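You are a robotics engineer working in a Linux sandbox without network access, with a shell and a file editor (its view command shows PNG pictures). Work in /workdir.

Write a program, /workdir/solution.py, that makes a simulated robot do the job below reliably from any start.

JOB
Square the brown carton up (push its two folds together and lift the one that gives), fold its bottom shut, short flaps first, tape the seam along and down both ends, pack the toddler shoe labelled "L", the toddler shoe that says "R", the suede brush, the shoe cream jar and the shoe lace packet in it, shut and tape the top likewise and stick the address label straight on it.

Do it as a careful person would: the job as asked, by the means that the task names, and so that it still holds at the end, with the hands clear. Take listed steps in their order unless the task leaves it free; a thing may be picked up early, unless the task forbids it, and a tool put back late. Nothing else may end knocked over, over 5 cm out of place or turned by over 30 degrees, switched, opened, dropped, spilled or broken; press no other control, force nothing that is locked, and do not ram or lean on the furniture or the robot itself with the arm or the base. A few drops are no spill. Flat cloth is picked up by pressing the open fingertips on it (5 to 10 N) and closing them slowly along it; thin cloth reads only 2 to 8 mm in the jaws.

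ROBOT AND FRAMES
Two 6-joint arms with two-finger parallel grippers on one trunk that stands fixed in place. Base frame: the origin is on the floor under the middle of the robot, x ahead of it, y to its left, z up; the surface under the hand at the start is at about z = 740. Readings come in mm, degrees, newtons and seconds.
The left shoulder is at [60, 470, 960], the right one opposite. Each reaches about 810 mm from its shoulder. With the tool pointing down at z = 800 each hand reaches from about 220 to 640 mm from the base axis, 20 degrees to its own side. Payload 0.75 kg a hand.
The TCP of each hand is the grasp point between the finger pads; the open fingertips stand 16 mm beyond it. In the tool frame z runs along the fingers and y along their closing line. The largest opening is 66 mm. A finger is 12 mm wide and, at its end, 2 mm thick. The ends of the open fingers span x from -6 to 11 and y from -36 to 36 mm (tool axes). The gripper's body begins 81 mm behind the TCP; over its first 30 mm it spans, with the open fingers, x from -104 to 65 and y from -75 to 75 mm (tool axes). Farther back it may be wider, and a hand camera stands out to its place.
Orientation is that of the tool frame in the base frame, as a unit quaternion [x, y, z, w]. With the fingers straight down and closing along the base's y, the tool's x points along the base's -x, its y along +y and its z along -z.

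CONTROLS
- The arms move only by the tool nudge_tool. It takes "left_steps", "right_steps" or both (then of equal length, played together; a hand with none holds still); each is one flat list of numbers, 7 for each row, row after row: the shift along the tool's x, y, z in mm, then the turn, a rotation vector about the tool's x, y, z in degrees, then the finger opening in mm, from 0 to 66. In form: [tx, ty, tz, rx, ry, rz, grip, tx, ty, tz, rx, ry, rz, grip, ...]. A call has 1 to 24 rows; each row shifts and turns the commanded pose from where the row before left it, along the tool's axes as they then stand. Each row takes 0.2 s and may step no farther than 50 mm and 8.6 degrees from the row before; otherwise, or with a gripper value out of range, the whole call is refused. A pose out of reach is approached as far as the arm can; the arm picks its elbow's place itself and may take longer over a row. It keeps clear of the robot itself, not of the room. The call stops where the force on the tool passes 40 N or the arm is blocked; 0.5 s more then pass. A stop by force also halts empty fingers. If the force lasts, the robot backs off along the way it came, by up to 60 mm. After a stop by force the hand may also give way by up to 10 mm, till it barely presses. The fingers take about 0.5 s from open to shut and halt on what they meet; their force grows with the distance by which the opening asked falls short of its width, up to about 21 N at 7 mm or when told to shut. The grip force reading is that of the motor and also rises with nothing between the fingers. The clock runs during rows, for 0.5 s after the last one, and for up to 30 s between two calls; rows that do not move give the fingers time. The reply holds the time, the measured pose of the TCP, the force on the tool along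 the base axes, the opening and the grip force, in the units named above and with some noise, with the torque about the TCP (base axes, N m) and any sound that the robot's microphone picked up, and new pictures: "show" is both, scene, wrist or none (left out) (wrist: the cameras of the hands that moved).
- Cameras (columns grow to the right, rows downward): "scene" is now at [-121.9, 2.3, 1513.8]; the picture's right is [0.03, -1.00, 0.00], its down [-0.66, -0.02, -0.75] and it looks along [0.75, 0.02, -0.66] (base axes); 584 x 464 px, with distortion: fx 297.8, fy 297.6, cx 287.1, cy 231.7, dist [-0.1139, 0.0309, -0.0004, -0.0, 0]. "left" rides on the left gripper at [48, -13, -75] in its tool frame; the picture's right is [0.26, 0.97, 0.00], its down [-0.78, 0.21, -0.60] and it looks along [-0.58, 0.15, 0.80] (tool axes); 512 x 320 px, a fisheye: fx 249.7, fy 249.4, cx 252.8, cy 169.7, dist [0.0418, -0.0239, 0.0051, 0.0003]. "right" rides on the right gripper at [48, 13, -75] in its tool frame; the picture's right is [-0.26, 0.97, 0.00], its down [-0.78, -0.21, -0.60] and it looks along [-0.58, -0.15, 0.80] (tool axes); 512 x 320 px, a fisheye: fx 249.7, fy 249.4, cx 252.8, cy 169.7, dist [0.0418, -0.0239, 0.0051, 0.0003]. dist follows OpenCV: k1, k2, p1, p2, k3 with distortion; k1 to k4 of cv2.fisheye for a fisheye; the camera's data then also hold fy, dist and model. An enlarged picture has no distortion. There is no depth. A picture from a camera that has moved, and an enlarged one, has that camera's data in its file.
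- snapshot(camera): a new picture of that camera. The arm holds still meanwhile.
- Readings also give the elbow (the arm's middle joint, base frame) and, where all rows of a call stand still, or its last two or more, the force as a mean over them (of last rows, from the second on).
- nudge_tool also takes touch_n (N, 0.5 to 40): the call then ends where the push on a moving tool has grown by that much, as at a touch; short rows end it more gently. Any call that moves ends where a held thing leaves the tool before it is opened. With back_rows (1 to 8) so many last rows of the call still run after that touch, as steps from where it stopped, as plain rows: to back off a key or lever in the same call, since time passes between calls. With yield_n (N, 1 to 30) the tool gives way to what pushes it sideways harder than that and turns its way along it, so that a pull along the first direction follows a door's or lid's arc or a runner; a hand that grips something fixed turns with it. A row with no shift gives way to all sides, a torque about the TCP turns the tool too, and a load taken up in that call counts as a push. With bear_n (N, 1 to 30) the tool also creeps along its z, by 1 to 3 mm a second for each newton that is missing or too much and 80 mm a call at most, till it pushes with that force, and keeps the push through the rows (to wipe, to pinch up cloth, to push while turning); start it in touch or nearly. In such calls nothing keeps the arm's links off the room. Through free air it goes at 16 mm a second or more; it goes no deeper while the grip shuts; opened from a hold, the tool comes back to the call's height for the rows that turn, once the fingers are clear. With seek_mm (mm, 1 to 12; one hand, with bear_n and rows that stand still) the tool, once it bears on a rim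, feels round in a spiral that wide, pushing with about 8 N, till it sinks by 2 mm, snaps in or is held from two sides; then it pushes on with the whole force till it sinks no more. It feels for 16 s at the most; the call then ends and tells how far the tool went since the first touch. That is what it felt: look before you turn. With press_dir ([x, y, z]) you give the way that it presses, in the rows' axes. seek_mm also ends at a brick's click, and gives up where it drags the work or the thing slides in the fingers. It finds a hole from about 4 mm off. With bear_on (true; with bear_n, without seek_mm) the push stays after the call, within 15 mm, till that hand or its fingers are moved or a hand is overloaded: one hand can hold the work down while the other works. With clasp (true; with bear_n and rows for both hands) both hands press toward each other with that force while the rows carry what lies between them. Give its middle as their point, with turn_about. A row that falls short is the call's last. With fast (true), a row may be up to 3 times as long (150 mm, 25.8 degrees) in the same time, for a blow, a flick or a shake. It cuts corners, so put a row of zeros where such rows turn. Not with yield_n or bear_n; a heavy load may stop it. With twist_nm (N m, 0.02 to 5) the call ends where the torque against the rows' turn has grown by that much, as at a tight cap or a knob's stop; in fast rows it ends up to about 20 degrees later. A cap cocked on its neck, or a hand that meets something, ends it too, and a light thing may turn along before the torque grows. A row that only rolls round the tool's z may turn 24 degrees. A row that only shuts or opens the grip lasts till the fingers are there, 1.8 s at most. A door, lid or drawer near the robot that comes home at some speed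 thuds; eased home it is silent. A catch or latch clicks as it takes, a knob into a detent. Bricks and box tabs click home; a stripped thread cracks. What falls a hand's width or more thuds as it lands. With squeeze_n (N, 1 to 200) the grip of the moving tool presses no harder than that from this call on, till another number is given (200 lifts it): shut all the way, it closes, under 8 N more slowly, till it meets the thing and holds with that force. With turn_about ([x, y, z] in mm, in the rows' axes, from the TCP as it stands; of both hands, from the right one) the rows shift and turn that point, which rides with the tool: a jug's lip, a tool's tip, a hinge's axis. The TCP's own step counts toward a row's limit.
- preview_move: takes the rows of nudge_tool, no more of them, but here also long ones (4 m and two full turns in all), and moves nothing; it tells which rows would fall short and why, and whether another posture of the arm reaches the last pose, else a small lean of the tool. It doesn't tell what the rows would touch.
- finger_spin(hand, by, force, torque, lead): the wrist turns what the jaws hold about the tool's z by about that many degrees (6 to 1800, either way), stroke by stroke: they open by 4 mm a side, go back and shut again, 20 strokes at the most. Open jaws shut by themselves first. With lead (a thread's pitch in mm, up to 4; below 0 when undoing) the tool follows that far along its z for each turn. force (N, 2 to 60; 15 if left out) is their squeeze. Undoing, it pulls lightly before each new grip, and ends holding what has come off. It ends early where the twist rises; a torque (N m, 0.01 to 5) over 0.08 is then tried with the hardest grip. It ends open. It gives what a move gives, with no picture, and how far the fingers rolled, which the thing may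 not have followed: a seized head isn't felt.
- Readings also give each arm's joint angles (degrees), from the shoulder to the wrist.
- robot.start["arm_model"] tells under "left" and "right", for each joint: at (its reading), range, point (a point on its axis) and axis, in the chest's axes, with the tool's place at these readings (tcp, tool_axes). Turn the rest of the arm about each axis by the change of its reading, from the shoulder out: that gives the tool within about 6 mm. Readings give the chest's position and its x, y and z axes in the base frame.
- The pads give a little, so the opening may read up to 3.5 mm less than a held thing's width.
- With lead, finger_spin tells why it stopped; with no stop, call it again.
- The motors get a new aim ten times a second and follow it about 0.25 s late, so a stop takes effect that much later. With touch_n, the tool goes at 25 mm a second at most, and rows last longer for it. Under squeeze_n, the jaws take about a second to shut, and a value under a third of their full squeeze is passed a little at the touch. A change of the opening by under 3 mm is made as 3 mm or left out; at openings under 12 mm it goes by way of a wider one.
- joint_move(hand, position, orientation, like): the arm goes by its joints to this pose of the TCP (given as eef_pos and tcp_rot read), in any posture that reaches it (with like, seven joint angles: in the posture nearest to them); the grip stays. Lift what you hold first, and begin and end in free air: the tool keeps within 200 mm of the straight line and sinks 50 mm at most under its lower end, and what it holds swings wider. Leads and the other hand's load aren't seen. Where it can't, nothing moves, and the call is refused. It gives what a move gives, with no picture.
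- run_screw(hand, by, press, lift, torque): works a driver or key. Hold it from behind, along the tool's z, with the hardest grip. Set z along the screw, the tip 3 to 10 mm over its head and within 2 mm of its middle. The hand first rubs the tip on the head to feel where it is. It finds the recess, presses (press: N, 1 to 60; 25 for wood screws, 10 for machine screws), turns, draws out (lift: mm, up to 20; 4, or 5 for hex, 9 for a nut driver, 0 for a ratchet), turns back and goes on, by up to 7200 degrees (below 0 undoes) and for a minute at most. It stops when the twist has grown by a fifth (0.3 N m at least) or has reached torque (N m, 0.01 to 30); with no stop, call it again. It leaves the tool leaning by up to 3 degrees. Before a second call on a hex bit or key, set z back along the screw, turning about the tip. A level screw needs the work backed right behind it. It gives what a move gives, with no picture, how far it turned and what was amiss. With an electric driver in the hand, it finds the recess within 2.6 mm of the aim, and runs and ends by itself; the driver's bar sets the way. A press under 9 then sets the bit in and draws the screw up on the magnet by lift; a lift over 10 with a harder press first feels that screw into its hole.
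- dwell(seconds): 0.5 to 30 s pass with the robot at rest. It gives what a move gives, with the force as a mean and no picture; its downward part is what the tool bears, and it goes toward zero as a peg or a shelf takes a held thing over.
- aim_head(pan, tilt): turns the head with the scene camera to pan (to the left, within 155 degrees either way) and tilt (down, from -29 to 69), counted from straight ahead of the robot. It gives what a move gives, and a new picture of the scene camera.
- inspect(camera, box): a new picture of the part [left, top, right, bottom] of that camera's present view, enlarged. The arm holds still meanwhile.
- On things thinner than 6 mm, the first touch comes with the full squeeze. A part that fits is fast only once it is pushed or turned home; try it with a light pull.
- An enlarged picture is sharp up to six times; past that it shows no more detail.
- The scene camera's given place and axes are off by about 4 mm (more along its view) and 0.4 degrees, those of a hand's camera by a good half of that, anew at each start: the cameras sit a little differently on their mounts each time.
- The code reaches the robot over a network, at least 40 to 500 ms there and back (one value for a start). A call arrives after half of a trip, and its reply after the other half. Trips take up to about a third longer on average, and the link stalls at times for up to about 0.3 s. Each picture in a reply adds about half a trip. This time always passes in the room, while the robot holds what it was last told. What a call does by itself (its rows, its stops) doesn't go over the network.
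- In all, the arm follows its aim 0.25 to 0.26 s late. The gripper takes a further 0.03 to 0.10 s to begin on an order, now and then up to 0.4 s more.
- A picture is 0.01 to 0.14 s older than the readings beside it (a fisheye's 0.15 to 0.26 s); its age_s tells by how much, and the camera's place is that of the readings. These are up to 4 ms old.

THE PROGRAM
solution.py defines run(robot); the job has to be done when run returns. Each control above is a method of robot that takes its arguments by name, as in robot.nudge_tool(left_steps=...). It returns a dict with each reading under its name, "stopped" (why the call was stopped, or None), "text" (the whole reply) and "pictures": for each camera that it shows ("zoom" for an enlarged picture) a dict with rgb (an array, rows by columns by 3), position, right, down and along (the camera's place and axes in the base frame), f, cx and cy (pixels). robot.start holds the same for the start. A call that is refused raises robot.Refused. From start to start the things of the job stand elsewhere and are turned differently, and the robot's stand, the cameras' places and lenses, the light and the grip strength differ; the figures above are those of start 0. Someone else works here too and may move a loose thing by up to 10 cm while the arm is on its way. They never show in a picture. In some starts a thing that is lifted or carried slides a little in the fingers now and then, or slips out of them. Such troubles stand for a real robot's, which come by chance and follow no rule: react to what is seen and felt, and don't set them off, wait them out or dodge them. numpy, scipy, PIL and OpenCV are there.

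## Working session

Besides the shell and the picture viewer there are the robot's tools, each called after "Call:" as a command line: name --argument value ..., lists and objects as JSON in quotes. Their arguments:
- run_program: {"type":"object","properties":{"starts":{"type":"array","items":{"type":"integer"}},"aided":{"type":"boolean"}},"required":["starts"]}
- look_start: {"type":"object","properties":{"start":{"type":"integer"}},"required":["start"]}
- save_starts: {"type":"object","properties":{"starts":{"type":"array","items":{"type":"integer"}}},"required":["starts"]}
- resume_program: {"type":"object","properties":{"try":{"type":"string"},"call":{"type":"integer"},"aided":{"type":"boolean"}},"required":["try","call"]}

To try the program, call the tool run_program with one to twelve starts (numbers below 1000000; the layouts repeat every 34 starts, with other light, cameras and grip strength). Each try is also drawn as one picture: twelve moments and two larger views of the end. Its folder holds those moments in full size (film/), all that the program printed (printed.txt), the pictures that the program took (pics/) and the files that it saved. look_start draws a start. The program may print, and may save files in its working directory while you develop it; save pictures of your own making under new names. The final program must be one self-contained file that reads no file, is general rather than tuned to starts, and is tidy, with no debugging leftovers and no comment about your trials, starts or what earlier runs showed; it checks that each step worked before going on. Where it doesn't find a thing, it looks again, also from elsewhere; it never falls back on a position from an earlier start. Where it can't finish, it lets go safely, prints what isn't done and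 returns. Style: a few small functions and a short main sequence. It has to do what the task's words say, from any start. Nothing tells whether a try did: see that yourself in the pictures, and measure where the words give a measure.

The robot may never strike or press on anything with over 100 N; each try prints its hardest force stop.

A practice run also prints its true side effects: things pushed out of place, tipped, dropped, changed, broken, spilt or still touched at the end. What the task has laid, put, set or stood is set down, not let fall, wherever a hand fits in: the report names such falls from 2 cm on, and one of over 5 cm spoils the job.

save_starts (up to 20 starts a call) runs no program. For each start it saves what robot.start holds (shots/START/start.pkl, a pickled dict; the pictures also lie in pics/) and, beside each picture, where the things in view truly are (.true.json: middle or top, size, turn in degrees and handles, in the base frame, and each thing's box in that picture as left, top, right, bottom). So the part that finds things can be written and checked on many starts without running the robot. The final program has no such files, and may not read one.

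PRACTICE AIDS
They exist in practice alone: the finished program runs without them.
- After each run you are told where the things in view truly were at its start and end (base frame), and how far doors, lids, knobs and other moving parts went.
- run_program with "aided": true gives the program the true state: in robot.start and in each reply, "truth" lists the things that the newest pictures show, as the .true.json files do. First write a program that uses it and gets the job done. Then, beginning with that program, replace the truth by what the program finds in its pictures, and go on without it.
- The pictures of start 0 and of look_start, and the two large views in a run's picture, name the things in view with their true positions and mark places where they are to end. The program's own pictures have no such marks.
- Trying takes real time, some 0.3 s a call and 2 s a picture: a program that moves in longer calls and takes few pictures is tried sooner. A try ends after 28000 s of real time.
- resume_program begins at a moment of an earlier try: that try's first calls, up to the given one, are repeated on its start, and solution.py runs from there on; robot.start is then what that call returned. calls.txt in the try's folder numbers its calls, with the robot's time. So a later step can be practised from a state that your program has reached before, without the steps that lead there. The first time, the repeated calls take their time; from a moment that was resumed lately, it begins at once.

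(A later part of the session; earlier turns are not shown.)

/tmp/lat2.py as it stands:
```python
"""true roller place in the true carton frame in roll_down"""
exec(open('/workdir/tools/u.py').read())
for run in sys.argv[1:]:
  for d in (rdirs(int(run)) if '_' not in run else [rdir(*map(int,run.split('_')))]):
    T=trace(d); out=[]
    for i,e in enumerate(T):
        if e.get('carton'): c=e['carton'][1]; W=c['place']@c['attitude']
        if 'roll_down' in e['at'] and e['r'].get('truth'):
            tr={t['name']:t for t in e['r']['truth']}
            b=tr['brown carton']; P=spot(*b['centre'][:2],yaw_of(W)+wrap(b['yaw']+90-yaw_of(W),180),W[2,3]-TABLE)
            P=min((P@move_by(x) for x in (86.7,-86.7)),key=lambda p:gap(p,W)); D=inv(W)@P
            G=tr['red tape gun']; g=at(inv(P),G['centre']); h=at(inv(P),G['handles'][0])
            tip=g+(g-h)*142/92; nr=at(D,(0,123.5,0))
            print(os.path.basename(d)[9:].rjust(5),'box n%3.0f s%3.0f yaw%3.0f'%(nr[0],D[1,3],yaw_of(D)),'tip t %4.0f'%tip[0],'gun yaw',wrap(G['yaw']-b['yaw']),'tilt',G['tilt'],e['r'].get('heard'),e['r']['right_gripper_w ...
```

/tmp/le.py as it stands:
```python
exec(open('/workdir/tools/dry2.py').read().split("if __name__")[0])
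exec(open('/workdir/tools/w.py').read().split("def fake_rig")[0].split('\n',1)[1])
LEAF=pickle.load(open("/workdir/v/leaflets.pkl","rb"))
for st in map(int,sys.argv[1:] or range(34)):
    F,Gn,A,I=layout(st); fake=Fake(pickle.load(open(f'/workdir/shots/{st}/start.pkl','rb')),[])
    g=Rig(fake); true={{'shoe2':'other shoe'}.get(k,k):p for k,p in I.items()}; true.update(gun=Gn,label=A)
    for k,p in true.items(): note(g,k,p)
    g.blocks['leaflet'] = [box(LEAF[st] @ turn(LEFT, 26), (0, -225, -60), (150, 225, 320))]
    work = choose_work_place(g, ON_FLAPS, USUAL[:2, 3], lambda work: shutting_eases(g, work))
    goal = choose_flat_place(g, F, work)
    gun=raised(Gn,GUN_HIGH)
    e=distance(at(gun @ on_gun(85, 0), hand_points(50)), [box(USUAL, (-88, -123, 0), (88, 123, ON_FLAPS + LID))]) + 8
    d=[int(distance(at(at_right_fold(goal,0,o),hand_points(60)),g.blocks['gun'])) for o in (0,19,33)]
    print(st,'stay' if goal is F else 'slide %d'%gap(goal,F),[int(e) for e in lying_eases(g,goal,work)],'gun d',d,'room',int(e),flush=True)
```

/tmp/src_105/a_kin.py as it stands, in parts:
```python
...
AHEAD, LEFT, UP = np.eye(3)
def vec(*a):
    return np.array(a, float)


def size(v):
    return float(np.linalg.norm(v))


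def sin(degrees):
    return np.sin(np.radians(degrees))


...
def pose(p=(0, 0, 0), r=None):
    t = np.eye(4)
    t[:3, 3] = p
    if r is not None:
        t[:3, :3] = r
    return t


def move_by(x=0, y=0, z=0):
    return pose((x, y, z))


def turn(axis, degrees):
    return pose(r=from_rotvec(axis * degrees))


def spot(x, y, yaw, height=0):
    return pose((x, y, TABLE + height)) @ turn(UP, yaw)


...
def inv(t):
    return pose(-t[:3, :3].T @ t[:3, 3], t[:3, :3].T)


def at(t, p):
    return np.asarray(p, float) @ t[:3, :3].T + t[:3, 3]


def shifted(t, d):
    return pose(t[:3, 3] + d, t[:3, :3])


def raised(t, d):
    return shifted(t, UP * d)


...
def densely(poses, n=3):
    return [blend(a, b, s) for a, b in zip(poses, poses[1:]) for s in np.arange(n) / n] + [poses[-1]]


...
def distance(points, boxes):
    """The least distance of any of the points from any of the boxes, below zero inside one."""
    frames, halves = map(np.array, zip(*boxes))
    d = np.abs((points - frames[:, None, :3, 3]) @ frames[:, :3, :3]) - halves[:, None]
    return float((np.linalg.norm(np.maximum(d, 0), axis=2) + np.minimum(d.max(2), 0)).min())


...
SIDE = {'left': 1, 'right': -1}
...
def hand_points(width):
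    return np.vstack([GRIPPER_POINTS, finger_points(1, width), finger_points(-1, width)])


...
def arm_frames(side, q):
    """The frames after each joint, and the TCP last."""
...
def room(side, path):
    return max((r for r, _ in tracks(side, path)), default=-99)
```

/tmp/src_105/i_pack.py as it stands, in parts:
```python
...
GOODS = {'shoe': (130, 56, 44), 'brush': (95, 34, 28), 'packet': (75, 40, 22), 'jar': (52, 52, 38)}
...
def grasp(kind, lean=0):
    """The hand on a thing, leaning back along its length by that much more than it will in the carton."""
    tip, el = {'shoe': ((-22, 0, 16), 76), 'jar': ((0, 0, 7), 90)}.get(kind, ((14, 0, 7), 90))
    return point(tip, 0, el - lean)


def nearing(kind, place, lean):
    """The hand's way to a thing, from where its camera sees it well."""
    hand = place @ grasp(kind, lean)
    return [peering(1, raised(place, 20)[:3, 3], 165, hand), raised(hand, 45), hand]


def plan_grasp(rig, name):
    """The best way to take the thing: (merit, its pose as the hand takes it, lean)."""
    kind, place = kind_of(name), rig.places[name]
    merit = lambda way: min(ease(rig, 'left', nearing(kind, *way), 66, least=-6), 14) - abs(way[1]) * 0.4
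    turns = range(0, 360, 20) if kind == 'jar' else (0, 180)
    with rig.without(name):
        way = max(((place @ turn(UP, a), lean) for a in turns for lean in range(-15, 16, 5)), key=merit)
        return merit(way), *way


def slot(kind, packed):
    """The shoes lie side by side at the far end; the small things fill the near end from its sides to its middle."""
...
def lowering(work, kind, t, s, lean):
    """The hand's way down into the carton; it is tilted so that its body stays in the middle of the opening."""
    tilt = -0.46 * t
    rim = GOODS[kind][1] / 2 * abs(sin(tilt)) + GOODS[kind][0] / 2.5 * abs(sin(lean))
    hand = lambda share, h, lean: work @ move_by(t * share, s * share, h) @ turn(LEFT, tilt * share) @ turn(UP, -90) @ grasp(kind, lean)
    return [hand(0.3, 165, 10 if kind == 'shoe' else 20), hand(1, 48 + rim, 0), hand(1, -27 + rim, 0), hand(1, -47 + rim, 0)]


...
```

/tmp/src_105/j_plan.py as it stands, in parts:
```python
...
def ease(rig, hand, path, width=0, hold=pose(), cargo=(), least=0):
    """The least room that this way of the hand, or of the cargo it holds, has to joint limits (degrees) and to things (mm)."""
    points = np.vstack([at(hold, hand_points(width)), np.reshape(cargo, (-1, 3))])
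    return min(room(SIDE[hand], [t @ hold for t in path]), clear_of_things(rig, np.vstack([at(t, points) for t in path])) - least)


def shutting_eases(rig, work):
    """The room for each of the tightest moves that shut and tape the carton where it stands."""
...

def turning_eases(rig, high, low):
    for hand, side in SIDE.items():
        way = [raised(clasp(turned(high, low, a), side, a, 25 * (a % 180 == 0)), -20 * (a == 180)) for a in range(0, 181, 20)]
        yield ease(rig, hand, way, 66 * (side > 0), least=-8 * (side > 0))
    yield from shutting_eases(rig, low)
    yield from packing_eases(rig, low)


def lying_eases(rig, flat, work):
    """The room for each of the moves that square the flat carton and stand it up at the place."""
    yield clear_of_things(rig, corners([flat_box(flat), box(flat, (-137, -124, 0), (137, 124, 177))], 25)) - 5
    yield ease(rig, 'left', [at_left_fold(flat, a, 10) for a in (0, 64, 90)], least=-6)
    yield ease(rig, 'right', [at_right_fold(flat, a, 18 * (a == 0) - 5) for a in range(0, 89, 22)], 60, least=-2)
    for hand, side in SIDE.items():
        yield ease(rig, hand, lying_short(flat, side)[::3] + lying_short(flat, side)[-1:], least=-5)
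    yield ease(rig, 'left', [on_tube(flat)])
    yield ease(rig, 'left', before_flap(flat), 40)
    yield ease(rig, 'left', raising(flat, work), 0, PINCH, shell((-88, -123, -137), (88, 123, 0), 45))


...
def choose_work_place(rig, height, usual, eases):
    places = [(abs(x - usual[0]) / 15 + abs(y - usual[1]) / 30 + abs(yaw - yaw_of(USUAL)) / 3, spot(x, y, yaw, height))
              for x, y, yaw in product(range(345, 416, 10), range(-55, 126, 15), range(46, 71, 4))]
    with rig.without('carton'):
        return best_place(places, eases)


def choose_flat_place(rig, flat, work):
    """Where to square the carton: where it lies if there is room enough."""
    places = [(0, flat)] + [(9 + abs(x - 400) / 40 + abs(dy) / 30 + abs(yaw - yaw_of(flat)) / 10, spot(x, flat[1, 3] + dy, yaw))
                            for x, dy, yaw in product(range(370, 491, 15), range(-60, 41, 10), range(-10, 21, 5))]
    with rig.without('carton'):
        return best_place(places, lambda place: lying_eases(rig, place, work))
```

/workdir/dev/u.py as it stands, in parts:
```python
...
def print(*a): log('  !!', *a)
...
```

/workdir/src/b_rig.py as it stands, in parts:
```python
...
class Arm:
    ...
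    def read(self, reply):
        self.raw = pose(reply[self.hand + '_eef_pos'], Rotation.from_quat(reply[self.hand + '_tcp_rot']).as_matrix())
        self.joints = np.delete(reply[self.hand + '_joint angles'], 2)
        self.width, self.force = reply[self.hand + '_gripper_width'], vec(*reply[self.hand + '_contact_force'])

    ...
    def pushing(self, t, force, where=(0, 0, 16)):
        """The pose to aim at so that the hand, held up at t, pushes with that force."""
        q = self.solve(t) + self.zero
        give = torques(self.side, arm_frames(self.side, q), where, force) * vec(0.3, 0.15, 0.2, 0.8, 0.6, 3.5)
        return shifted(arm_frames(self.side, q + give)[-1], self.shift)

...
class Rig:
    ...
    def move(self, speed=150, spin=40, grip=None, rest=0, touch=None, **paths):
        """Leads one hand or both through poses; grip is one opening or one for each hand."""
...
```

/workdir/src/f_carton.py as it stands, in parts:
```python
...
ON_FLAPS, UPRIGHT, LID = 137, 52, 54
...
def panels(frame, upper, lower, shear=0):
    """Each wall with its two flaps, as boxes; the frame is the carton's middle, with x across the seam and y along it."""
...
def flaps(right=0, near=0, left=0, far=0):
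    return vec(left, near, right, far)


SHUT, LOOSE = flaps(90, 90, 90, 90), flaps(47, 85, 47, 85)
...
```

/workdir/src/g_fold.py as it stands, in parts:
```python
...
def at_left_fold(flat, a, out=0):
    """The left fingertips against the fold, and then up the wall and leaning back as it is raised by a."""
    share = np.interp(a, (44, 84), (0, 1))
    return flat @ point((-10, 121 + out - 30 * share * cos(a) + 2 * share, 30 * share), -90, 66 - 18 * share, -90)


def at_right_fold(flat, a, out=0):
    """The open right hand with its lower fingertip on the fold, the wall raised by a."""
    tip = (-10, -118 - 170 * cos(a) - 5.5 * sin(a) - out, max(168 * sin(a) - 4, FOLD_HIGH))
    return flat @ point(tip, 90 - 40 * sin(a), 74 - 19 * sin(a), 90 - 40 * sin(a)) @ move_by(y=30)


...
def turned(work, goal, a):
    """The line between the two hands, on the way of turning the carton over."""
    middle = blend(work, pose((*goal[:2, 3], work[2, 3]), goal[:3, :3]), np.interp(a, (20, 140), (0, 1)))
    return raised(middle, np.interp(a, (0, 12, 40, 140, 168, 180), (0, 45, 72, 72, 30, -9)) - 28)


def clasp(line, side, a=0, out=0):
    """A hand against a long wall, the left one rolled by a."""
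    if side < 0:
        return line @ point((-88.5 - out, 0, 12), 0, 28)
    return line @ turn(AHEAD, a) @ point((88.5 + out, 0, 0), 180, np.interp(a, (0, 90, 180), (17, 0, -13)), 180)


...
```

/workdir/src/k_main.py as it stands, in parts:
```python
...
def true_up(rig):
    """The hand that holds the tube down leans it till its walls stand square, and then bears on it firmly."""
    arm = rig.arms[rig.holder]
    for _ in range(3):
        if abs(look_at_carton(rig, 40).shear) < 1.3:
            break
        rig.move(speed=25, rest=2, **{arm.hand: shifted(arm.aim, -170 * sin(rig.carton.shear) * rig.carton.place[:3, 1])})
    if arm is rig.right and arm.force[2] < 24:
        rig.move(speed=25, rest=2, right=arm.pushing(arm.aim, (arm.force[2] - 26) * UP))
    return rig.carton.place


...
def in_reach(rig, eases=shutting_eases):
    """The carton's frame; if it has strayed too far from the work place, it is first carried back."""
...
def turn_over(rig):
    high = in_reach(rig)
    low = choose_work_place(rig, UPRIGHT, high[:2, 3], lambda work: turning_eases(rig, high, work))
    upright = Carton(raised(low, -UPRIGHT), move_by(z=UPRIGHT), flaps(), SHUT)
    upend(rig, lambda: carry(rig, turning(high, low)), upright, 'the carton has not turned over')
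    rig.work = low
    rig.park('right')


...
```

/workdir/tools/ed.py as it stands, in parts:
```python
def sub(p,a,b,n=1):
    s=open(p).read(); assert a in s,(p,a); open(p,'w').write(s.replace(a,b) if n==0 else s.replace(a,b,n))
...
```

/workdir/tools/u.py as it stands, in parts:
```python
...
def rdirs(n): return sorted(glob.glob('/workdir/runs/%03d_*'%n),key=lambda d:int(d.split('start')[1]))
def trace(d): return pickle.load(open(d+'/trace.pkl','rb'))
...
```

```bash
cd /workdir && sed -i "s/if e.get('carton'): c=/if e.get('carton') and e['carton'][0]=='Carton': c=/" /tmp/lat2.py; python3 /tmp/lat2.py 113 | cut -c1-36 | awk 'NR%3!=1' | paste - - | sed 's/  */ /g'; cat tools/tv.py; python3 tools/tv.py 113 1003 48 58; cat > /tmp/tu.py <<'E'
exec(open('/workdir/tools/u.py').read())
for run in sys.argv[1:]:
  for d in rdirs(int(run)):
    T=trace(d); out=[]
    for i,e in enumerate(T):
        if e['name']=='nudge_tool' and ('true_up' in e['at'] and 'start_near_short' in e['at'] or 'lift_fold' in e['at'] and T[i+1]['name']=='nudge_tool' and 'lift_fold' in T[i+1]['at'] and 'lift_fold' not in T[i+2]['at']):
            r=e['r']; out.append('%s F(%d %d %d) dz%.0f q3 %d'%(e['at'][-2][:4],*r['right_contact_force'],e['aim']['right'][2,3]-r['right_eef_pos'][2],r['right_joint angles'][3]))
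    print(os.path.basename(d),*out,sep=' | ')
E
python3 /tmp/tu.py 113 111 109 101
```

```text
 1021 box n -9 s-21 yaw 2 tip t 	 1021 box n -9 s-27 yaw 2 tip t 1
 1021 box n 3 s-27 yaw -2 tip t 	 1021 box n 3 s-32 yaw -2 tip t -
 1025 box n -7 s 3 yaw 3 tip t 	 1025 box n -7 s 3 yaw 3 tip t 
 1025 box n 1 s-25 yaw -1 tip t 	 1025 box n 1 s-29 yaw -1 tip t 
 1027 box n -6 s-20 yaw 1 tip t 	 1027 box n -6 s-20 yaw 1 tip t 
 1027 box n 1 s-23 yaw -1 tip t 	 1027 box n 1 s-23 yaw -1 tip t 
 1029 box n -6 s-20 yaw 2 tip t 	 1029 box n -7 s-26 yaw 2 tip t 
 1029 box n 3 s-24 yaw -1 tip t 	 1029 box n 3 s-30 yaw -1 tip t 
 1032 box n -7 s-16 yaw 2 tip t 	 1032 box n-11 s-21 yaw 3 tip t 1
 1032 box n 2 s-22 yaw -0 tip t 	 1032 box n 2 s-27 yaw -0 tip t 
"""tv.py run start from to: calls with each moved hand's offset from its aim (calibrated-free), joint deviation and the truth"""
exec(open('/workdir/tools/u.py').read())
d=rdir(int(sys.argv[1]),sys.argv[2]); T=trace(d); a,b=map(int,sys.argv[3:5]); last=None
def fl(tr):
    o=[]
    for t in tr:
        if 'carton' in t['name'] and 'inside' not in t['name']:
            n=t['name'][13:].replace(' flap','').replace('back','K').replace('front','F').replace('left','L').replace('right','R').replace(' bottom','b').replace(' top','t').replace(' wall','w')
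            if 'now' not in t: o.append('%s y%.0f t%s'%([int(x) for x in t['centre']],t['yaw'],t['tilt']))
            elif abs(t['now'])>=1 and n not in('Kw','Rw'): o.append('%s=%.0f'%(n,t['now']))
    return ' '.join(sorted(o))
for e in T:
    if a<=e['n']<=b:
        s='%d %s %s'%(e['n'],e['name'][:5],'/'.join(x for x in e['at'] if x not in('move','dev_main') and not x.startswith('st_'))[-22:]); r=e['r']
        for h,side in SIDE.items():
            if h+'_eef_pos' in r and (last is None or e['n']==a or size(e['q'][h]-last['q'][h])>1e-6 or r['stopped']):
                q=np.delete(r[h+'_joint angles'],2); off=(arm_frames(side,q)[-1]-arm_frames(side,e['q'][h])[-1])[:3,3]
                s+=' |%s %s off %s F %s q3 %d q5 %d'%(h[0],e['aim'][h][:3,3].astype(int),off.round().astype(int),np.round(r[h+'_contact_force']).astype(int),q[2],q[4])
        print(s.replace('[ ','[').replace('  ',' ').replace('  ',' '),fl(r.get('truth',[])) if e['pics'] else '',r.get('heard') or '',(r.get('stopped') or '')[:90])
    last=e
48 nudge pt/square_up/lift_fold |l [457 296 756] off [4 7 1] F [3 5 -4] q3 109 q5 34 |r [494 -59 854] off [8 -9 -3] F [13 2 -1] q3 67 q5 51   
49 inspe carton_view/dev_f/zoom Lw=29 [490, 178, 743] y-83 t1  
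50 nudge pt/square_up/lift_fold |l [456 306 783] off [-1 1 -1] F [5 0 -6] q3 113 q5 45 |r [475 73 930] off [5 -3 12] F [-10 -15 4] q3 38 q5 55   
51 nudge pt/square_up/lift_fold |r [473 65 897] off [7 4 44] F [1 0 25] q3 40 q5 54   
52 nudge pt/square_up/lift_fold |l [448 377 901] off [0 -1 -2] F [0 -1 -5] q3 113 q5 60   
53 inspe carton_view/dev_f/zoom Lw=89 [488, 175, 742] y-81 t0  
54 nudge art_near_short/true_up |r [472 69 897] off [7 3 44] F [-10 -15 15] q3 38 q5 55   
55 inspe carton_view/dev_f/zoom Lw=90 [488, 175, 742] y-81 t0  
56 nudge art_near_short/true_up |l [448 377 901] off [1 0 1] F [-3 0 -1] q3 113 q5 61 |r [468 64 876] off [11 9 66] F [-8 -9 0] q3 38 q5 55   stopped in row 7 (right hand): the force on the tool passed its limit at 40 N (the reading
57 nudge attempt/withdraw |l [445 407 966] off [0 -1 6] F [1 -2 -5] q3 108 q5 71 |r [479 71 942] off [0 0 0] F [2 3 1] q3 38 q5 55   
58 nudge attempt/withdraw |l [445 407 1016] off [0 0 7] F [1 -1 -5] q3 102 q5 78   
113_start1003 | meet F(-13 -13 3) dz1 q3 52 | lift F(1 0 25) dz-42 q3 40 | true F(-9 -14 14) dz-42 q3 38 | true F(-7 -8 0) dz-64 q3 38
113_start1021 | meet F(-7 -9 4) dz0 q3 97 | lift F(5 5 28) dz-35 q3 93
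113_start1025 | meet F(-10 -14 4) dz-2 q3 73 | lift F(7 13 27) dz-46 q3 45
113_start1027 | meet F(-9 -12 4) dz-3 q3 71 | lift F(-2 -6 23) dz-43 q3 43 | true F(7 9 15) dz-44 q3 46 | true F(3 4 34) dz-62 q3 47 | true F(-5 -14 23) dz-63 q3 42 | true F(-7 -16 21) dz-63 q3 37 | true F(4 2 35) dz-72 q3 37
113_start1029 | meet F(-8 -11 3) dz-2 q3 84 | lift F(4 4 25) dz-48 q3 72
113_start1032 | meet F(-8 -9 4) dz-2 q3 92 | lift F(4 3 28) dz-41 q3 79
111_start144 | meet F(-8 -9 1) dz-0 q3 82 | lift F(8 8 28) dz-43 q3 71
111_start1019 | meet F(-8 -10 3) dz-0 q3 93 | lift F(7 7 27) dz-41 q3 80
111_start1044 | meet F(-6 -9 3) dz-5 q3 94 | lift F(4 2 26) dz-40 q3 89
111_start1056 | meet F(-7 -12 4) dz1 q3 110 | lift F(1 5 30) dz-40 q3 96
109_start146 | lift F(-7 -7 3) dz2 q3 109 | lift F(5 5 29) dz-43 q3 102
109_start1003 | lift F(-13 -14 2) dz2 q3 52 | lift F(0 0 24) dz-41 q3 40 | true F(-9 -13 15) dz-42 q3 38 | true F(-5 -12 24) dz-61 q3 38
109_start1019 | lift F(-8 -12 4) dz-2 q3 92 | lift F(-6 -10 2) dz-2 q3 104 | lift F(-7 -11 3) dz-2 q3 102 | lift F(4 3 29) dz-39 q3 87
109_start1021 | lift F(-7 -9 3) dz1 q3 98 | lift F(7 6 28) dz-35 q3 93
109_start1044 | lift F(-7 -4 1) dz-7 q3 92 | lift F(-8 -10 2) dz-3 q3 92 | lift F(-8 -6 2) dz-0 q3 78 | lift F(-8 -9 2) dz-4 q3 88 | lift F(-8 -5 2) dz-5 q3 88
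109_start1050 | lift F(-7 -10 2) dz-3 q3 93 | lift F(3 3 26) dz-42 q3 80
109_start1051 | lift F(-5 -11 3) dz1 q3 99 | lift F(5 7 28) dz-40 q3 81
109_start1056 | lift F(-5 -9 1) dz3 q3 110 | lift F(4 8 31) dz-41 q3 96
101_start136 | lift F(-6 -10 3) dz5 q3 97 | lift F(3 5 28) dz-39 q3 77
101_start137 | lift F(-8 -11 3) dz3 q3 96 | lift F(1 2 29) dz-35 q3 91 | true F(5 3 21) dz-35 q3 92 | true F(-5 -8 19) dz-35 q3 91 | true F(0 -3 29) dz-44 q3 91
101_start139 | lift F(-8 -11 3) dz4 q3 96 | lift F(5 5 27) dz-34 q3 89
101_start140 | lift F(-8 -4 1) dz-0 q3 96 | lift F(-6 -3 2) dz1 q3 97 | lift F(-7 -8 1) dz0 q3 97 | lift F(4 3 29) dz-38 q3 97
101_start142 | lift F(-7 -8 1) dz-4 q3 119 | lift F(4 3 30) dz-40 q3 107
101_start144 | lift F(-8 -8 3) dz-2 q3 83 | lift F(7 8 27) dz-43 q3 71
101_start146 | lift F(-7 -3 2) dz1 q3 109
101_start147 | lift F(-9 -11 2) dz-3 q3 70 | lift F(8 8 26) dz-46 q3 53
101_start149 | lift F(-8 -11 3) dz-2 q3 85 | lift F(4 4 26) dz-45 q3 66
101_start151 | lift F(-9 -5 2) dz3 q3 79 | lift F(-8 -4 1) dz1 q3 80 | lift F(-10 -9 3) dz3 q3 79 | lift F(4 2 28) dz-34 q3 83
```

```bash
cd /workdir && sed -n '/== room/,/== far/p' runs/113_start1027/log.txt | cut -c1-170; python3 tools/tv.py 113 1027 52 75 | cut -c1-230; grep -n -B1 -A8 '== square' runs/101_start137/log.txt | cut -c1-170
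```

```text
== room call 42 t 59.1 real 57 cpu 4
   f ['lift_fold', 'unmoved'] a 0.88 (440 201 0) moved 0 err [-0.8  1.5  0. ]
  !f ['lift_fold', 'opened'] a 0.87 (446 210 0) moved 6 err [-0.9 74.5  0. ] [0 0 0 0] sh -61.7
     T square Kb=0 Kw=86 Lb=-0 Lw=94 Rb=0 Rw=94 [445, 209, 752] y-89 t5 inside[400, 200, 838] y-89 tNone
== square call 57 t 91.4 real 86 cpu 7
  !f ['true_up', 'look_at_carton'] a 0.62 (457 214 0) moved 21 err [12.1  2.4 -1. ] [0 0 0 0] sh 2.2
  !f ['true_up', 'look_at_carton'] a 0.63 (459 210 0) moved 5 err [15.5  1.6 -1.5] [0 0 0 0] sh -0.5
  !f ['confirm_flaps', 'confirm'] a 0.75 (473 203 -8) moved 15 err [ 8.6  1.9 -1.2] [0 0 0 0] sh -2.9
  !f ['confirm_flaps', 'confirm'] a 0.68 (472 204 -8) moved 14 err [ 7.6  2.5 -1.4] [ 0 42  0  0] sh -3.0
  !! Trouble while trying to start one short flap: the short flap has sprung open
  !f ['_run_code', 'look_at_carton'] a 0.69 (475 203 -9) moved 2 err [10.7  2.6 -1.7] [0 0 0 0] sh -3.1
  !f ['true_up', 'look_at_carton'] a 0.69 (475 203 -9) moved 0 err [11.   2.5 -1.7] [0 0 0 0] sh -3.0
   f ['true_up', 'look_at_carton'] a 0.87 (467 205 -7) moved 8 err [ 2.3  2.2 -0.2] [0 0 0 0] sh -2.6
   f ['true_up', 'look_at_carton'] a 0.87 (466 208 -7) moved 3 err [ 0.8  2.4 -0.1] [0 0 0 0] sh -0.5
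   f ['confirm_flaps', 'confirm'] a 0.87 (470 207 -9) moved 4 err [ 0.1  2.4 -0.3] [0 0 0 0] sh -0.0
   f ['confirm_flaps', 'confirm'] a 0.92 (470 207 -9) moved 4 err [ 0.2  2.4 -0.4] [ 0 42  0  0] sh -0.0
== near call 87 t 144.2 real 148 cpu 18
   f ['true_up', 'look_at_carton'] a 0.88 (469 203 -10) moved 3 err [-0.3  2.3 -0.5] [ 0 42  0  0] sh -2.3
   f ['true_up', 'look_at_carton'] a 0.90 (470 207 -10) moved 3 err [-0.1  2.3 -0.5] [ 0 42  0  0] sh 0.1
   f ['confirm_flaps', 'confirm'] a 0.88 (471 209 -9) moved 2 err [ 0.6  2.3 -0.4] [ 0 42  0  0] sh 1.9
   f ['confirm_flaps', 'confirm'] a 0.91 (471 209 -9) moved 2 err [ 0.5  2.1 -0.4] [ 0 42  0 42] sh 1.9
     T far Kb=-0 Kw=93 Lb=54 Lw=87 Rb=49 Rw=87 [469, 211, 742] y-99 t0 inside[426, 219, 829] y-99 tNone
== far call 103 t 173.7 real 181 cpu 19
52 nudge up/lift_fold/meet_fold |l [429 337 755] off [1 2 1] F [-1 4 0] q3 114 q5 39 |r [430 -46 771] off [4 -6 -1] F [-9 -13 5] q3 71 q5 51   
53 nudge pt/square_up/lift_fold |l [428 332 756] off [5 7 0] F [4 6 -5] q3 114 q5 38 |r [423 -27 853] off [6 -8 -1] F [9 1 -2] q3 81 q5 41   
54 inspe carton_view/dev_f/zoom Lw=29 [447, 211, 743] y-90 t1  
55 nudge pt/square_up/lift_fold |l [429 342 782] off [-1 1 -2] F [2 0 2] q3 115 q5 52 |r [419 108 930] off [6 -3 12] F [-6 -13 3] q3 42 q5 54   
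56 nudge pt/square_up/lift_fold |r [417 99 897] off [8 4 44] F [-3 -7 23] q3 43 q5 53   
57 nudge pt/square_up/lift_fold |l [429 414 901] off [1 -1 1] F [-1 0 -5] q3 111 q5 70   
58 inspe carton_view/dev_f/zoom Lw=94 [445, 209, 752] y-89 t5  
59 nudge art_near_short/true_up |r [417 93 897] off [8 3 44] F [7 10 16] q3 46 q5 52   
60 inspe carton_view/dev_f/zoom Lw=91 [444, 209, 752] y-89 t5  
61 nudge art_near_short/true_up |r [413 88 878] off [12 7 62] F [4 4 34] q3 47 q5 52   
62 joint rt/fold_lying/go/swing |l [349 407 896] off [0 0 0] F [7 2 -6] q3 135 q5 73   
63 nudge _near_short/fold_lying |l [349 367 846] off [1 1 0] F [2 1 2] q3 138 q5 65   
64 nudge _near_short/fold_lying |l [414 283 808] off [-2 -1 -2] F [-7 2 5] q3 138 q5 70   
65 nudge _near_short/fold_lying   
66 nudge _near_short/fold_lying |l [346 416 986] off [-1 -1 -1] F [1 -1 -6] q3 130 q5 83   
67 inspe carton_view/dev_f/zoom Lb=88 Lw=88 [465, 207, 748] y-97 t3  
68 nudge attempt/withdraw |l [338 455 1036] off [-1 -1 -1] F [2 0 -5] q3 123 q5 94   
69 nudge attempt/withdraw |l [338 455 1086] off [-1 1 -2] F [0 0 -5] q3 117 q5 100   
70 joint withdraw/park/go/swing |l [297 490 1075] off [-1 0 1] F [1 1 -4] q3 115 q5 84   
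71 nudge attempt/withdraw   
72 inspe carton_view/dev_f/zoom Fb=1 Lb=87 [465, 207, 748] y-97 t3  
73 inspe carton_view/dev_f/zoom Lb=87 [465, 207, 748] y-97 t3  
74 nudge art_near_short/true_up |r [415 96 878] off [11 5 63] F [-5 -14 23] q3 42 q5 55   
75 inspe carton_view/dev_f/zoom Lb=87 [465, 207, 743] y-97 t0  
19-     T square 
20:== square call 54 t 112.0 real 134 cpu 8
21-   f ['true_up', 'look_at_carton'] a 0.90 (441 51 6) moved 11 err  [0 0 0 0] sh 1.5
22-   f ['true_up', 'look_at_carton'] a 0.92 (441 46 6) moved 4 err  [0 0 0 0] sh -1.3
23-   f ['true_up', 'look_at_carton'] a 0.92 (441 47 6) moved 0 err  [0 0 0 0] sh -0.8
24-   f ['confirm_flaps', 'confirm'] a 0.92 (445 48 4) moved 3 err  [0 0 0 0] sh -1.0
25-   f ['confirm_flaps', 'confirm'] a 0.91 (445 48 4) moved 3 err  [ 0 42  0  0] sh -1.0
26-== near call 69 t 141.8 real 198 cpu 9
27-   f ['true_up', 'look_at_carton'] a 0.92 (445 46 4) moved 2 err  [ 0 42  0  0] sh -2.0
28-   f ['true_up', 'look_at_carton'] a 0.93 (444 50 4) moved 4 err  [ 0 42  0  0] sh 1.1
```

```bash
cd /workdir && for s in 1025 1027 1021 1029; do echo -- $s; grep -E -A3 'carry' runs/113_start$s/log.txt | grep -E "carry|look_at_carton|confirm'|==" | cut -c1-110 | sed 's/err.*//' ; done; grep -E 'in box|> pick' runs/113_*/log.txt | cut -c11-250
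```

```text
-- 1025
   > carry
   f ['carry', 'unmoved'] a 0.76 (354 17 62) moved 0 
   f ['in_reach', 'look_at_carton'] a 0.86 (370 18 64) moved 6 
   f ['confirm_flaps', 'confirm'] a 0.70 (372 23 64) moved 5 
   > carry
   f ['carry', 'unmoved'] a 0.84 (371 27 67) moved 0 
   f ['in_reach', 'look_at_carton'] a 0.80 (375 18 63) moved 10 
   > carry
   f ['carry', 'unmoved'] a 0.81 (375 18 63) moved 0 
   f ['upend', 'confirm'] a 0.74 (379 20 64) moved 4 
   f ['upend', 'confirm'] a 0.88 (381 20 64) moved 6 
   > carry
   f ['carry', 'unmoved'] a 0.92 (387 7 61) moved 0 
   f ['in_reach', 'look_at_carton'] a 0.93 (382 19 64) moved 7 
   f ['confirm_flaps', 'confirm'] a 0.69 (384 23 65) moved 4 
-- 1027
   > carry
   f ['carry', 'unmoved'] a 0.88 (377 9 64) moved 0 
   f ['in_reach', 'look_at_carton'] a 0.88 (371 19 63) moved 6 
   > carry
   f ['carry', 'unmoved'] a 0.87 (371 19 63) moved 0 
   f ['upend', 'confirm'] a 0.70 (381 20 64) moved 10 
   f ['upend', 'confirm'] a 0.85 (384 19 64) moved 9 
   > carry
   f ['carry', 'unmoved'] a 0.88 (388 6 61) moved 0 
   f ['in_reach', 'look_at_carton'] a 0.88 (381 20 64) moved 6 
   f ['confirm_flaps', 'confirm'] a 0.65 (383 23 65) moved 4 
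-- 1021
   > carry
   f ['carry', 'unmoved'] a 0.87 (397 -23 66) moved 0 
   f ['in_reach', 'look_at_carton'] a 0.88 (382 -11 63) moved 7 
   > carry
   f ['carry', 'unmoved'] a 0.88 (382 -11 63) moved 0 
   f ['upend', 'confirm'] a 0.71 (388 -9 63) moved 7 
   f ['upend', 'confirm'] a 0.88 (391 -9 63) moved 6 
-- 1029
   > carry
   f ['carry', 'unmoved'] a 0.85 (393 -23 65) moved 0 
   f ['in_reach', 'look_at_carton'] a 0.89 (381 -10 63) moved 6 
   > carry
   f ['carry', 'unmoved'] a 0.89 (382 -10 63) moved 0 
   f ['upend', 'confirm'] a 0.73 (390 -9 64) moved 8 
   f ['upend', 'confirm'] a 0.87 (392 -10 63) moved 7 
tart1021/log.txt:   > pick shoe (423 333 -3) 0
tart1021/log.txt:   > pick other shoe (443 242 -176) 0
tart1021/log.txt:   > pick brush (559 345 0) 0
tart1021/log.txt:   > pick packet (559 416 35) 0
tart1021/log.txt:   > pick jar (635 403 -5) 5
tart1021/log.txt:   in box [(' shoe', 33, -49, -23, 0), (' shoe', -31, -45, -23, 0), ('brush', -64, 65, -31, 0), ('m jar', -4, 52, -26, 0), ('acket', 57, 72, -34, 0)]
tart1025/log.txt:   > pick shoe (372 486 -2) -5
tart1025/log.txt:   > pick other shoe (508 408 89) 0
tart1025/log.txt:   > pick brush (625 372 -153) -5
tart1025/log.txt:   > pick jar (495 574 -1) 0
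tart1025/log.txt:   > pick packet (649 445 3) 15
tart1025/log.txt:   in box [(' shoe', 34, -51, -23, 0), (' shoe', -34, -51, -23, 0), ('brush', -61, 67, -31, 0), ('m jar', 54, 55, -26, 0), ('acket', -13, 63, -34, 0)]
tart1027/log.txt:   > pick shoe (330 394 -21) -10
tart1027/log.txt:   > pick other shoe (371 485 -2) -5
tart1027/log.txt:   > pick brush (512 386 71) 0
tart1027/log.txt:   > pick jar (599 502 -1) 0
tart1027/log.txt:   > pick packet (681 504 0) 15
tart1027/log.txt:   in box [(' shoe', -36, -51, -23, 0), (' shoe', 37, -53, -23, 0), ('brush', -59, 68, -31, 0), ('m jar', 55, 54, -26, 0), ('acket', -14, 64, -34, 0)]
tart1029/log.txt:   > pick shoe (421 347 2) 0
tart1029/log.txt:   > pick other shoe (422 435 -3) -5
tart1029/log.txt:   > pick brush (610 340 -162) -5
tart1029/log.txt:   > pick jar (396 528 -3) 0
tart1029/log.txt:   > pick packet (614 524 -97) 0
tart1029/log.txt:   in box [(' shoe', -38, -49, -23, 0), (' shoe', 35, -49, -23, 0), ('brush', -63, 65, -31, 0), ('m jar', 59, 55, -26, 0), ('acket', -11, 68, -34, 0)]
tart1032/log.txt:   > pick shoe (371 384 -3) -5
tart1032/log.txt:   > pick other shoe (671 399 -68) 5
tart1032/log.txt:   > pick brush (505 273 -31) 0
tart1032/log.txt:   > pick jar (560 456 3) 0
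tart1032/log.txt:   > pick packet (607 265 91) -15
tart1032/log.txt:   in box [(' shoe', 34, -53, -23, 0), (' shoe', -32, -46, -23, 0), ('brush', -58, 66, -28, 78), ('m jar', 58, 54, -26, 0), ('acket', -10, 61, -34, 0)]
```

```bash
cd /workdir && cat > /tmp/sd.py <<'E'
exec(open('/workdir/tools/u.py').read())
for run in sys.argv[1:]:
  for d in rdirs(int(run)):
    T=trace(d); out=[]
    for i,e in enumerate(T):
        if e.get('carton') and e['carton'][0]=='Carton': c=e['carton'][1]; W=c['place']@c['attitude']; rg=e['rig']
        if e['at'][-3:]==['set_down','jaws','move']:
            z,s,m,j,w=rg[1]['left']
            def tcp(r): q=np.delete(r['left_joint angles'],2); return shifted(arm_frames(1,q+z)[-1],s)@inv(arm_frames(1,q)[-1])@pose(r['left_eef_pos'],Rotation.from_quat(r['left_tcp_rot']).as_matrix())
            p=T[i-1]; a=at(inv(W),at(p['aim']['left'],(0,0,16))); t=at(inv(W),at(tcp(p['r']),(0,0,16))); t2=at(inv(W),at(tcp(e['r']),(0,0,16)))
            out.append('w%2.0f aim(%3.0f %3.0f %3.0f) off(%2.0f %2.0f %2.0f) F%3.0f>(%2.0f %2.0f %2.0f) F%3.0f%s'%(p['r']['left_gripper_width'],*a,*(t-a),size(vec(*p['r']['left_contact_force'])),*(t2-a),size(vec(*e['r']['left_contact_force'])),' '+str(e['r'].get('heard') or '')))
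    print(os.path.basename(d)[9:],*out[2:],sep=' | ')
E
python3 /tmp/sd.py 113 109 101; python3 tools/tv.py 113 1032 268 278 | cut -c1-200
```

```text
1003
1021 | w31 aim(-52  53 -33) off( 1 -0  1) F  7>( 0 -0  0) F  5  | w38 aim( 49  53 -32) off(-1  1  1) F  7>(-1  1  1) F  8  | w49 aim( -3  54 -38) off( 0 -2  2) F  6>(-1 -1  2) F  3 
1025 | w31 aim(-52  53 -30) off( 1  1 -1) F  3>(-0  2 -2) F  4  | w49 aim( 43  54 -31) off( 0  1 -1) F  3>( 0  1 -2) F  5  | w38 aim( -8  53 -31) off(-3  0  7) F 14>(-1  2 -1) F  8 
1027 | w33 aim(-52  53 -33) off( 1  2 -2) F  8>(-1  2 -1) F  5  | w49 aim( 43  54 -31) off(-1 -0 -1) F  3>( 0  2 -3) F  2  | w38 aim( -8  53 -31) off(-4 -2  6) F  9>(-2 -0 -0) F  3 
1029 | w33 aim(-52  53 -30) off( 0  0 -0) F  4>( 0 -0 -0) F  6  | w49 aim( 43  54 -31) off( 0  1 -0) F  3>( 0  0 -1) F  4  | w38 aim( -8  53 -39) off(-2  1 -1) F  5>(-2  1 -2) F  5 
1032 | w31 aim(-52  53 -33) off(-3 -14 30) F 29>( 0  0 -2) F  8  | w49 aim( 43  54 -31) off( 1 -0  2) F  5>( 1  1 -1) F  6  | w38 aim( -8  53 -31) off(-2 -2  7) F  8>( 0  0 -2) F  6 
146 | w38 aim(-49  53 -32) off( 2 -1  5) F 12>( 2 -1  1) F  7  | w49 aim( 43  54 -29) off( 1  1 -1) F  3>( 1  1 -2) F  2  | w33 aim( -6  53 -36) off(-4 -2  9) F 10>(-2 -1  1) F  5 
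1003 | w38 aim( 49  53 -32) off( 1  0  1) F  3>( 1  0  0) F  3  | w52 aim(-31 -24 -24) off( 3  2 -0) F  9>( 1  0  1) F  3 
1019 | w33 aim(-52  53 -33) off(-0  1  1) F  6>(-1  1 -0) F 10  | w38 aim( 49  53 -32) off( 0  1  3) F  7>(-0 -1  1) F  4  | w48 aim( -3  54 -39) off( 1 -3  4) F  5>(-1 -3  3) F  7 
1021 | w31 aim(-52  53 -33) off( 1 -0 -1) F  3>(-0 -1 -1) F 10  | w38 aim( 49  53 -32) off(-1  1  3) F  9>(-2  0  3) F  7  | w49 aim( -3  54 -38) off( 0 -2  4) F  8>( 0 -2  3) F  8 
1044
1050 | w32 aim(-52  53 -33) off( 2  1 -1) F  4>( 1  1 -1) F 10  | w49 aim( 43  54 -31) off(-0  0  3) F  7>(-0 -0  2) F  4  | w38 aim( -8  53 -39) off(-1  0  3) F  4>( 0  2  0) F  9 
1051 | w49 aim(-43  54 -31) off( 1  0 -1) F  2>( 1  0 -2) F  6  | w38 aim( 49  53 -32) off(-0  1 -0) F  6>(-1  1 -0) F  3  | w32 aim(  6  53 -36) off( 1 -2  8) F 14>( 2 -0  1) F  1 
1056 | w33 aim(-52  53 -27) off( 1 -0  0) F  4>( 1 -1 -0) F  3  | w49 aim( 43  54 -31) off( 1 -0  5) F  4>( 0 -0  4) F  3  | w38 aim( -8  53 -39) off(-5 -2 11) F 11>(-1 -0  2) F  4 
136 | w33 aim(-52  53 -30) off( 0 -1  3) F  5>( 1  1 -0) F 10  | w38 aim( 49  53 -32) off(-0  0  4) F  7>(-0  0  1) F  6  | w48 aim( -3  54 -34) off(-0 -1  5) F 13>(-1 -3  4) F  4 
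137 | w33 aim(-52  53 -33) off( 0  2  0) F  4>(-0  1 -0) F  3  | w38 aim( 49  53 -32) off(-0  1  0) F  5>(-0  1  0) F  8  | w48 aim( -3  54 -38) off( 2 -1  1) F  6>( 2 -1  1) F  5 
139 | w32 aim(-52  53 -33) off(-0  1 -0) F  7>(-0  1 -0) F  9  | w49 aim( 43  54 -31) off(-1  0 -0) F  6>(-1  0 -1) F  5  | w38 aim( -8  53 -31) off(-3 -2  8) F 10>(-1  0  1) F  4 
140 | w31 aim(-52  53 -33) off( 2  1  2) F  3>( 1  0  1) F  3  | w49 aim( 43  54 -29) off(-0  1  2) F  3>( 0  1  2) F  5  | w38 aim( -8  53 -39) off(-4 -3 11) F 14>(-6 -4 11) F  7 
142 | w49 aim(-43  54 -31) off( 1 -0 -1) F  8>( 0 -0 -1) F  8  | w38 aim( 49  53 -30) off(-1 -1  0) F  5>(-1 -1 -0) F  2  | w31 aim(  6  53 -36) off( 2 -3 10) F 14>( 1 -1  4) F 11 
144 | w33 aim(-52  53 -33) off( 1  0  1) F  5>( 2  1 -0) F  8  | w38 aim( 49  53 -25) off( 1  3 -2) F  6>( 0  2 -3) F  3  | w49 aim( -3  54 -39) off( 1 -1  4) F  6>( 1 -1  2) F  5 
146
147 | w38 aim(-49  53 -32) off( 1  1  0) F  5>(-0 -0  0) F  3  | w33 aim( 52  53 -33) off(-0  2 -1) F  6>(-1  1 -2) F 11  | w49 aim(  3  54 -39) off(-1 -2  5) F  8>( 1  1 -1) F  3 
149 | w33 aim(-52  53 -33) off(-0 -2  3) F  5>( 0 -2  1) F  5  | w49 aim( 43  54 -31) off( 1 -0  0) F  4>( 1  0 -1) F 10  | w38 aim( -8  53 -36) off(-3 -1  4) F  8>(-2 -0  0) F  7 
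151 | w33 aim(-52  53 -33) off( 1  1 -1) F  4>( 1 -0 -1) F  4  | w49 aim( 43  54 -29) off( 0  0 -1) F  7>( 1  1 -3) F  5  | w38 aim( -8  53 -39) off(-2  1  0) F  2>(-1  1 -1) F  3 
268 nudge ck_one/set_down/settle |l [329 -29 868] off [0 1 -3] F [-3 5 0] q3 70 q5 56 |r [297 -490 1075] off [-2 0 8] F [1 0 0] q3 114 q5 85   
269 nudge empt/pack_one/set_down |l [329 -29 793] off [5 -2 12] F [1 3 12] q3 72 q5 49   
270 nudge ck_one/set_down/settle   
271 nudge ck_one/set_down/settle   
272 nudge empt/pack_one/set_down |l [329 -29 773] off [11 -9 30] F [3 6 28] q3 72 q5 46   
273 nudge pack_one/set_down/jaws |l [329 -29 773] off [0 0 -3] F [5 -5 4] q3 72 q5 46 |r [297 -490 1075] off [-2 0 8] F [0 0 0] q3 114 q5 85   stopped in row 1 (left hand): the force on the tool passe
274 nudge attempt/withdraw |l [337 -12 841] off [-3 -3 3] F [6 -9 -3] q3 74 q5 53   
275 nudge attempt/withdraw |l [337 -12 891] off [-2 -2 8] F [0 0 -4] q3 71 q5 59   
276 joint withdraw/park/go/swing |l [297 490 1075] off [-1 -1 2] F [6 0 2] q3 116 q5 82   
277 joint withdraw/park/go/swing   
278 inspe carton_view/dev_f/zoom [359, -91, 792] y153 t90  
```

```bash
cd /workdir && python3 - <<'E'
exec(open('tools/ed.py').read())
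p='src/j_plan.py'
sub(p,"""    yield ease(rig, 'left', [at_left_fold(flat, a, 10) for a in (0, 64, 90)], least=-6)
""","""    yield 2 * room(-1, [at_right_fold(flat, 90)]) - 28
    yield ease(rig, 'left', [at_left_fold(flat, a, 10) for a in (0, 64, 90)], least=-6)
""")
sub(p,"""def turning_eases(rig, high, low):
    for hand, side in SIDE.items():
        way = [raised(clasp(turned(high, low, a), side, a, 25 * (a % 180 == 0)), -20 * (a == 180)) for a in range(0, 181, 20)]
        yield ease(rig, hand, way, 66 * (side > 0), least=-8 * (side > 0))
    yield from shutting_eases(rig, low)
""","""def turning_eases(rig, high, low):
    for hand, side in SIDE.items():
        way = [raised(clasp(turned(high, low, a), side, a, 25 * (a % 180 == 0)), -20 * (a == 180)) for a in range(0, 181, 20)]
        yield ease(rig, hand, way, 66 * (side > 0), least=-8 * (side > 0))


def upright_eases(rig, high, low):
    yield from turning_eases(rig, high, low)
    yield from shutting_eases(rig, low)
""")
sub(p,"range(370, 491, 15), range(-60, 41, 10)","range(355, 491, 15), range(-60, 41, 10)")
p='src/k_main.py'
sub(p,"""    high = in_reach(rig)
    low = choose_work_place(rig, UPRIGHT, high[:2, 3], lambda work: turning_eases(rig, high, work))
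""","""    high = in_reach(rig, lambda rig, high: turning_eases(rig, high, rig.work))
    low = choose_work_place(rig, UPRIGHT, rig.work[:2, 3], lambda work: upright_eases(rig, high, work))
""")
sub(p,"""    if arm is rig.right and arm.force[2] < 24:
        rig.move(speed=25, rest=2, right=arm.pushing(arm.aim, (arm.force[2] - 26) * UP))
""","""    if rig.fails == 1:
        rig.move(speed=25, rest=2, **{arm.hand: arm.pushing(arm.aim, -4 * UP)})
""")
sub(p,"leans it till its walls stand square, and then bears on it firmly.","leans it till its walls stand square; after a failed try, it bears on it harder.")
p='src/i_pack.py'
sub(p,"""    merit = lambda way: min(ease(rig, 'left', nearing(kind, *way), 66, least=-6), 14) - abs(way[1]) * 0.4
""","""    merit = lambda way: min(ease(rig, 'left', nearing(kind, *way), 66, least=-6), 14) - 0.2 * abs(way[1]) - 0.2 * abs(askew(kind, way[1]))
""")
sub(p,"""def nearing(kind""",'''def askew(kind, lean):
    """By how much a thing that is taken with that lean hangs askew in the carton: over the near end, the hand can only lean forward."""
    return lean if kind == 'shoe' else max(lean, 0)


def nearing(kind''')
sub(p,"""    rim = GOODS[kind][1] / 2 * abs(sin(tilt)) + GOODS[kind][0] / 2.5 * abs(sin(lean))
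    hand = lambda share, h, lean: work @ move_by(t * share, s * share, h) @ turn(LEFT, tilt * share) @ turn(UP, -90) @ grasp(kind, lean)
    return [hand(0.3, 165, 10 if kind == 'shoe' else 20), hand(1, 48 + rim, 0), hand(1, -27 + rim, 0), hand(1, -47 + rim, 0)]
""","""    rim = GOODS[kind][1] / 2 * abs(sin(tilt)) + GOODS[kind][0] / 2.5 * abs(sin(askew(kind, lean)))
    hand = lambda share, s, h, lean: work @ move_by(t * share, s, h) @ turn(LEFT, tilt * share) @ turn(UP, -90) @ grasp(kind, lean)
    deep, inside = s - 6 * (kind == 'shoe'), lean - askew(kind, lean)
    return [hand(0.3, 0.3 * s, 165, 10 if kind == 'shoe' else 20), hand(1, s, 48 + rim, inside / 2),
            hand(1, deep, -27 + rim, inside), hand(1, deep, -47 + rim, inside)]
""")
E
sed -i "s/d=\[int(distance.*/d=int(postures(-1,at_right_fold(goal,90))[0][2]), int(goal[0,3]),int(goal[1,3]),int(yaw_of(goal))/" /tmp/le.py; python3 /tmp/le.py | cut -d'r' -f1; cat > /tmp/lw.py <<'E'
exec(open('/workdir/tools/u.py').read())
W=spot(385,-10,63,UPRIGHT); P=panels(W,flaps(),SHUT)
for kind,packed in (('shoe',[]),('shoe',['shoe']),('brush',[]),('packet',[]),('jar',[]),('packet',['brush']),('jar',['brush']),('packet',['brush','jar']),('jar',['brush','packet'])):
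    o=[]
    for lean in (-15,0,15):
        way=lowering(W,kind,*slot(kind,packed),lean); w=GOODS[kind][1]
        o.append(([int(distance(at(t,hand_points(w)),P)) for t in way],int(room(1,densely(way)))))
    print(kind,packed,*o)
E
python3 /tmp/lw.py
```

```text
0 stay [34, 34, 12, 15, 6, 23, 41, 12, 24] gun d (78, 464, 94, 0) 
1 slide 61 [37, 22, 11, 24, 18, 28, 39, 12, 19] gun d (95, 430, 40, 5) 
2 slide 55 [0, 26, 7, 10, -1, 27, 34, 12, 7] gun d (90, 400, 80, 10) 
3 stay [6, 24, 13, 8, 8, 27, 37, 12, 11] gun d (92, 425, 62, 5) 
4 slide 36 [4, 18, 13, 6, 6, 5, 39, 12, 7] gun d (102, 400, 43, -5) 
5 slide 14 [18, 13, 21, 16, 27, 16, 36, 12, 19] gun d (55, 430, 190, 0) 
6 slide 22 [5, 12, 14, 18, 4, 4, 39, 12, 7] gun d (109, 385, 14, 0) 
7 stay [0, -1, 14, 13, -1, 14, 37, 12, 6] gun d (48, 441, 200, 0) 
8 slide 64 [27, 38, 16, 24, 16, 22, 35, 12, 19] gun d (74, 430, 130, 5) 
9 slide 64 [27, 38, 16, 24, 16, 22, 35, 12, 19] gun d (74, 430, 130, 5) 
10 stay [5, 17, 6, 15, -1, 30, 38, 12, 10] gun d (102, 441, 0, 0) 
11 stay [20, 12, 14, 15, 32, 16, 42, 18, 26] gun d (55, 491, 150, 0) 
12 slide 22 [18, 26, 28, 12, 31, 26, 38, 12, 19] gun d (88, 430, 80, 0) 
13 stay [37, 37, 6, 15, -1, 19, 37, 12, 30] gun d (67, 441, 150, 0) 
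14 slide 22 [19, 26, 28, 12, 31, 26, 38, 12, 19] gun d (88, 430, 80, 0) 
15 stay [35, 35, 15, 8, 3, 25, 35, 12, 15] gun d (85, 421, 76, 14) 
16 stay [8, 12, 0, 17, 4, 3, 39, 12, 7] gun d (108, 389, 16, -2) 
17 slide 57 [19, 28, 26, 26, 23, 18, 34, 12, 19] gun d (63, 430, 167, 5) 
18 stay [30, 18, 20, 15, 1, 29, 37, 12, 10] gun d (100, 450, 6, 0) 
19 stay [-1, 14, 26, 16, -3, 16, 35, 12, 3] gun d (108, 430, -10, -10) 
20 stay [14, 35, 0, 8, -1, 19, 39, 12, 17] gun d (66, 476, 123, 4) 
21 slide 96 [10, 17, 12, 11, 10, 29, 42, 12, 15] gun d (101, 430, 16, 0) 
22 stay [9, 22, 11, 12, 1, 25, 36, 12, 7] gun d (94, 406, 71, 1) 
23 slide 21 [13, 39, 13, 13, 14, 20, 37, 12, 23] gun d (68, 460, 90, 20) 
24 slide 32 [14, 38, 13, 13, 17, 24, 38, 12, 21] gun d (83, 445, 61, 14) 
25 stay [39, 26, 11, 8, 7, 28, 39, 12, 13] gun d (95, 422, 32, 11) 
26 slide 58 [19, 16, 15, 11, 16, 17, 33, 12, 20] gun d (57, 430, 177, 10) 
27 slide 95 [4, 33, 12, 11, 3, 4, 33, 12, 7] gun d (81, 385, 137, 0) 
28 slide 63 [11, 19, 16, 24, 6, 16, 35, 12, 7] gun d (58, 415, 191, 0) 
29 slide 26 [8, 10, 13, 19, 16, 15, 35, 12, 7] gun d (54, 400, 210, 0) 
30 stay [11, 32, 14, 15, -2, 24, 38, 12, 27] gun d (81, 441, 100, 0) 
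31 slide 100 [13, 32, 13, 13, 25, 24, 39, 12, 18] gun d (84, 430, 102, -5) 
32 slide 34 [13, 38, 8, 12, 6, 20, 35, 12, 27] gun d (68, 445, 106, 20) 
33 stay [12, 32, 6, 15, -1, 24, 38, 12, 18] gun d (81, 441, 100, 0) 
shoe [] ([63, 22, 6, 6], 8) ([63, 18, 6, 6], 10) ([63, 22, 6, 6], 8)
shoe ['shoe'] ([63, 22, 6, 6], 18) ([63, 18, 6, 6], 17) ([63, 22, 6, 6], 18)
brush [] ([61, 14, 2, 2], 10) ([61, 1, 1, 1], 22) ([61, 8, 1, 1], 23)
packet [] ([60, 15, 2, 2], 10) ([60, 2, 1, 1], 22) ([60, 9, 1, 1], 23)
jar [] ([56, 15, 3, 3], 11) ([56, 5, 0, 0], 22) ([56, 10, 0, 0], 23)
packet ['brush'] ([60, 15, 2, 2], -7) ([60, 2, 1, 1], 14) ([60, 9, 1, 1], 15)
jar ['brush'] ([56, 15, 3, 3], -4) ([56, 5, 0, 0], 15) ([56, 10, 0, 0], 16)
packet ['brush', 'jar'] ([69, 13, 8, 5], 8) ([69, 11, 1, 1], 20) ([69, 18, 1, 1], 21)
jar ['brush', 'packet'] ([65, 14, 9, 5], 7) ([65, 11, 0, 0], 20) ([65, 16, 0, 0], 21)
```

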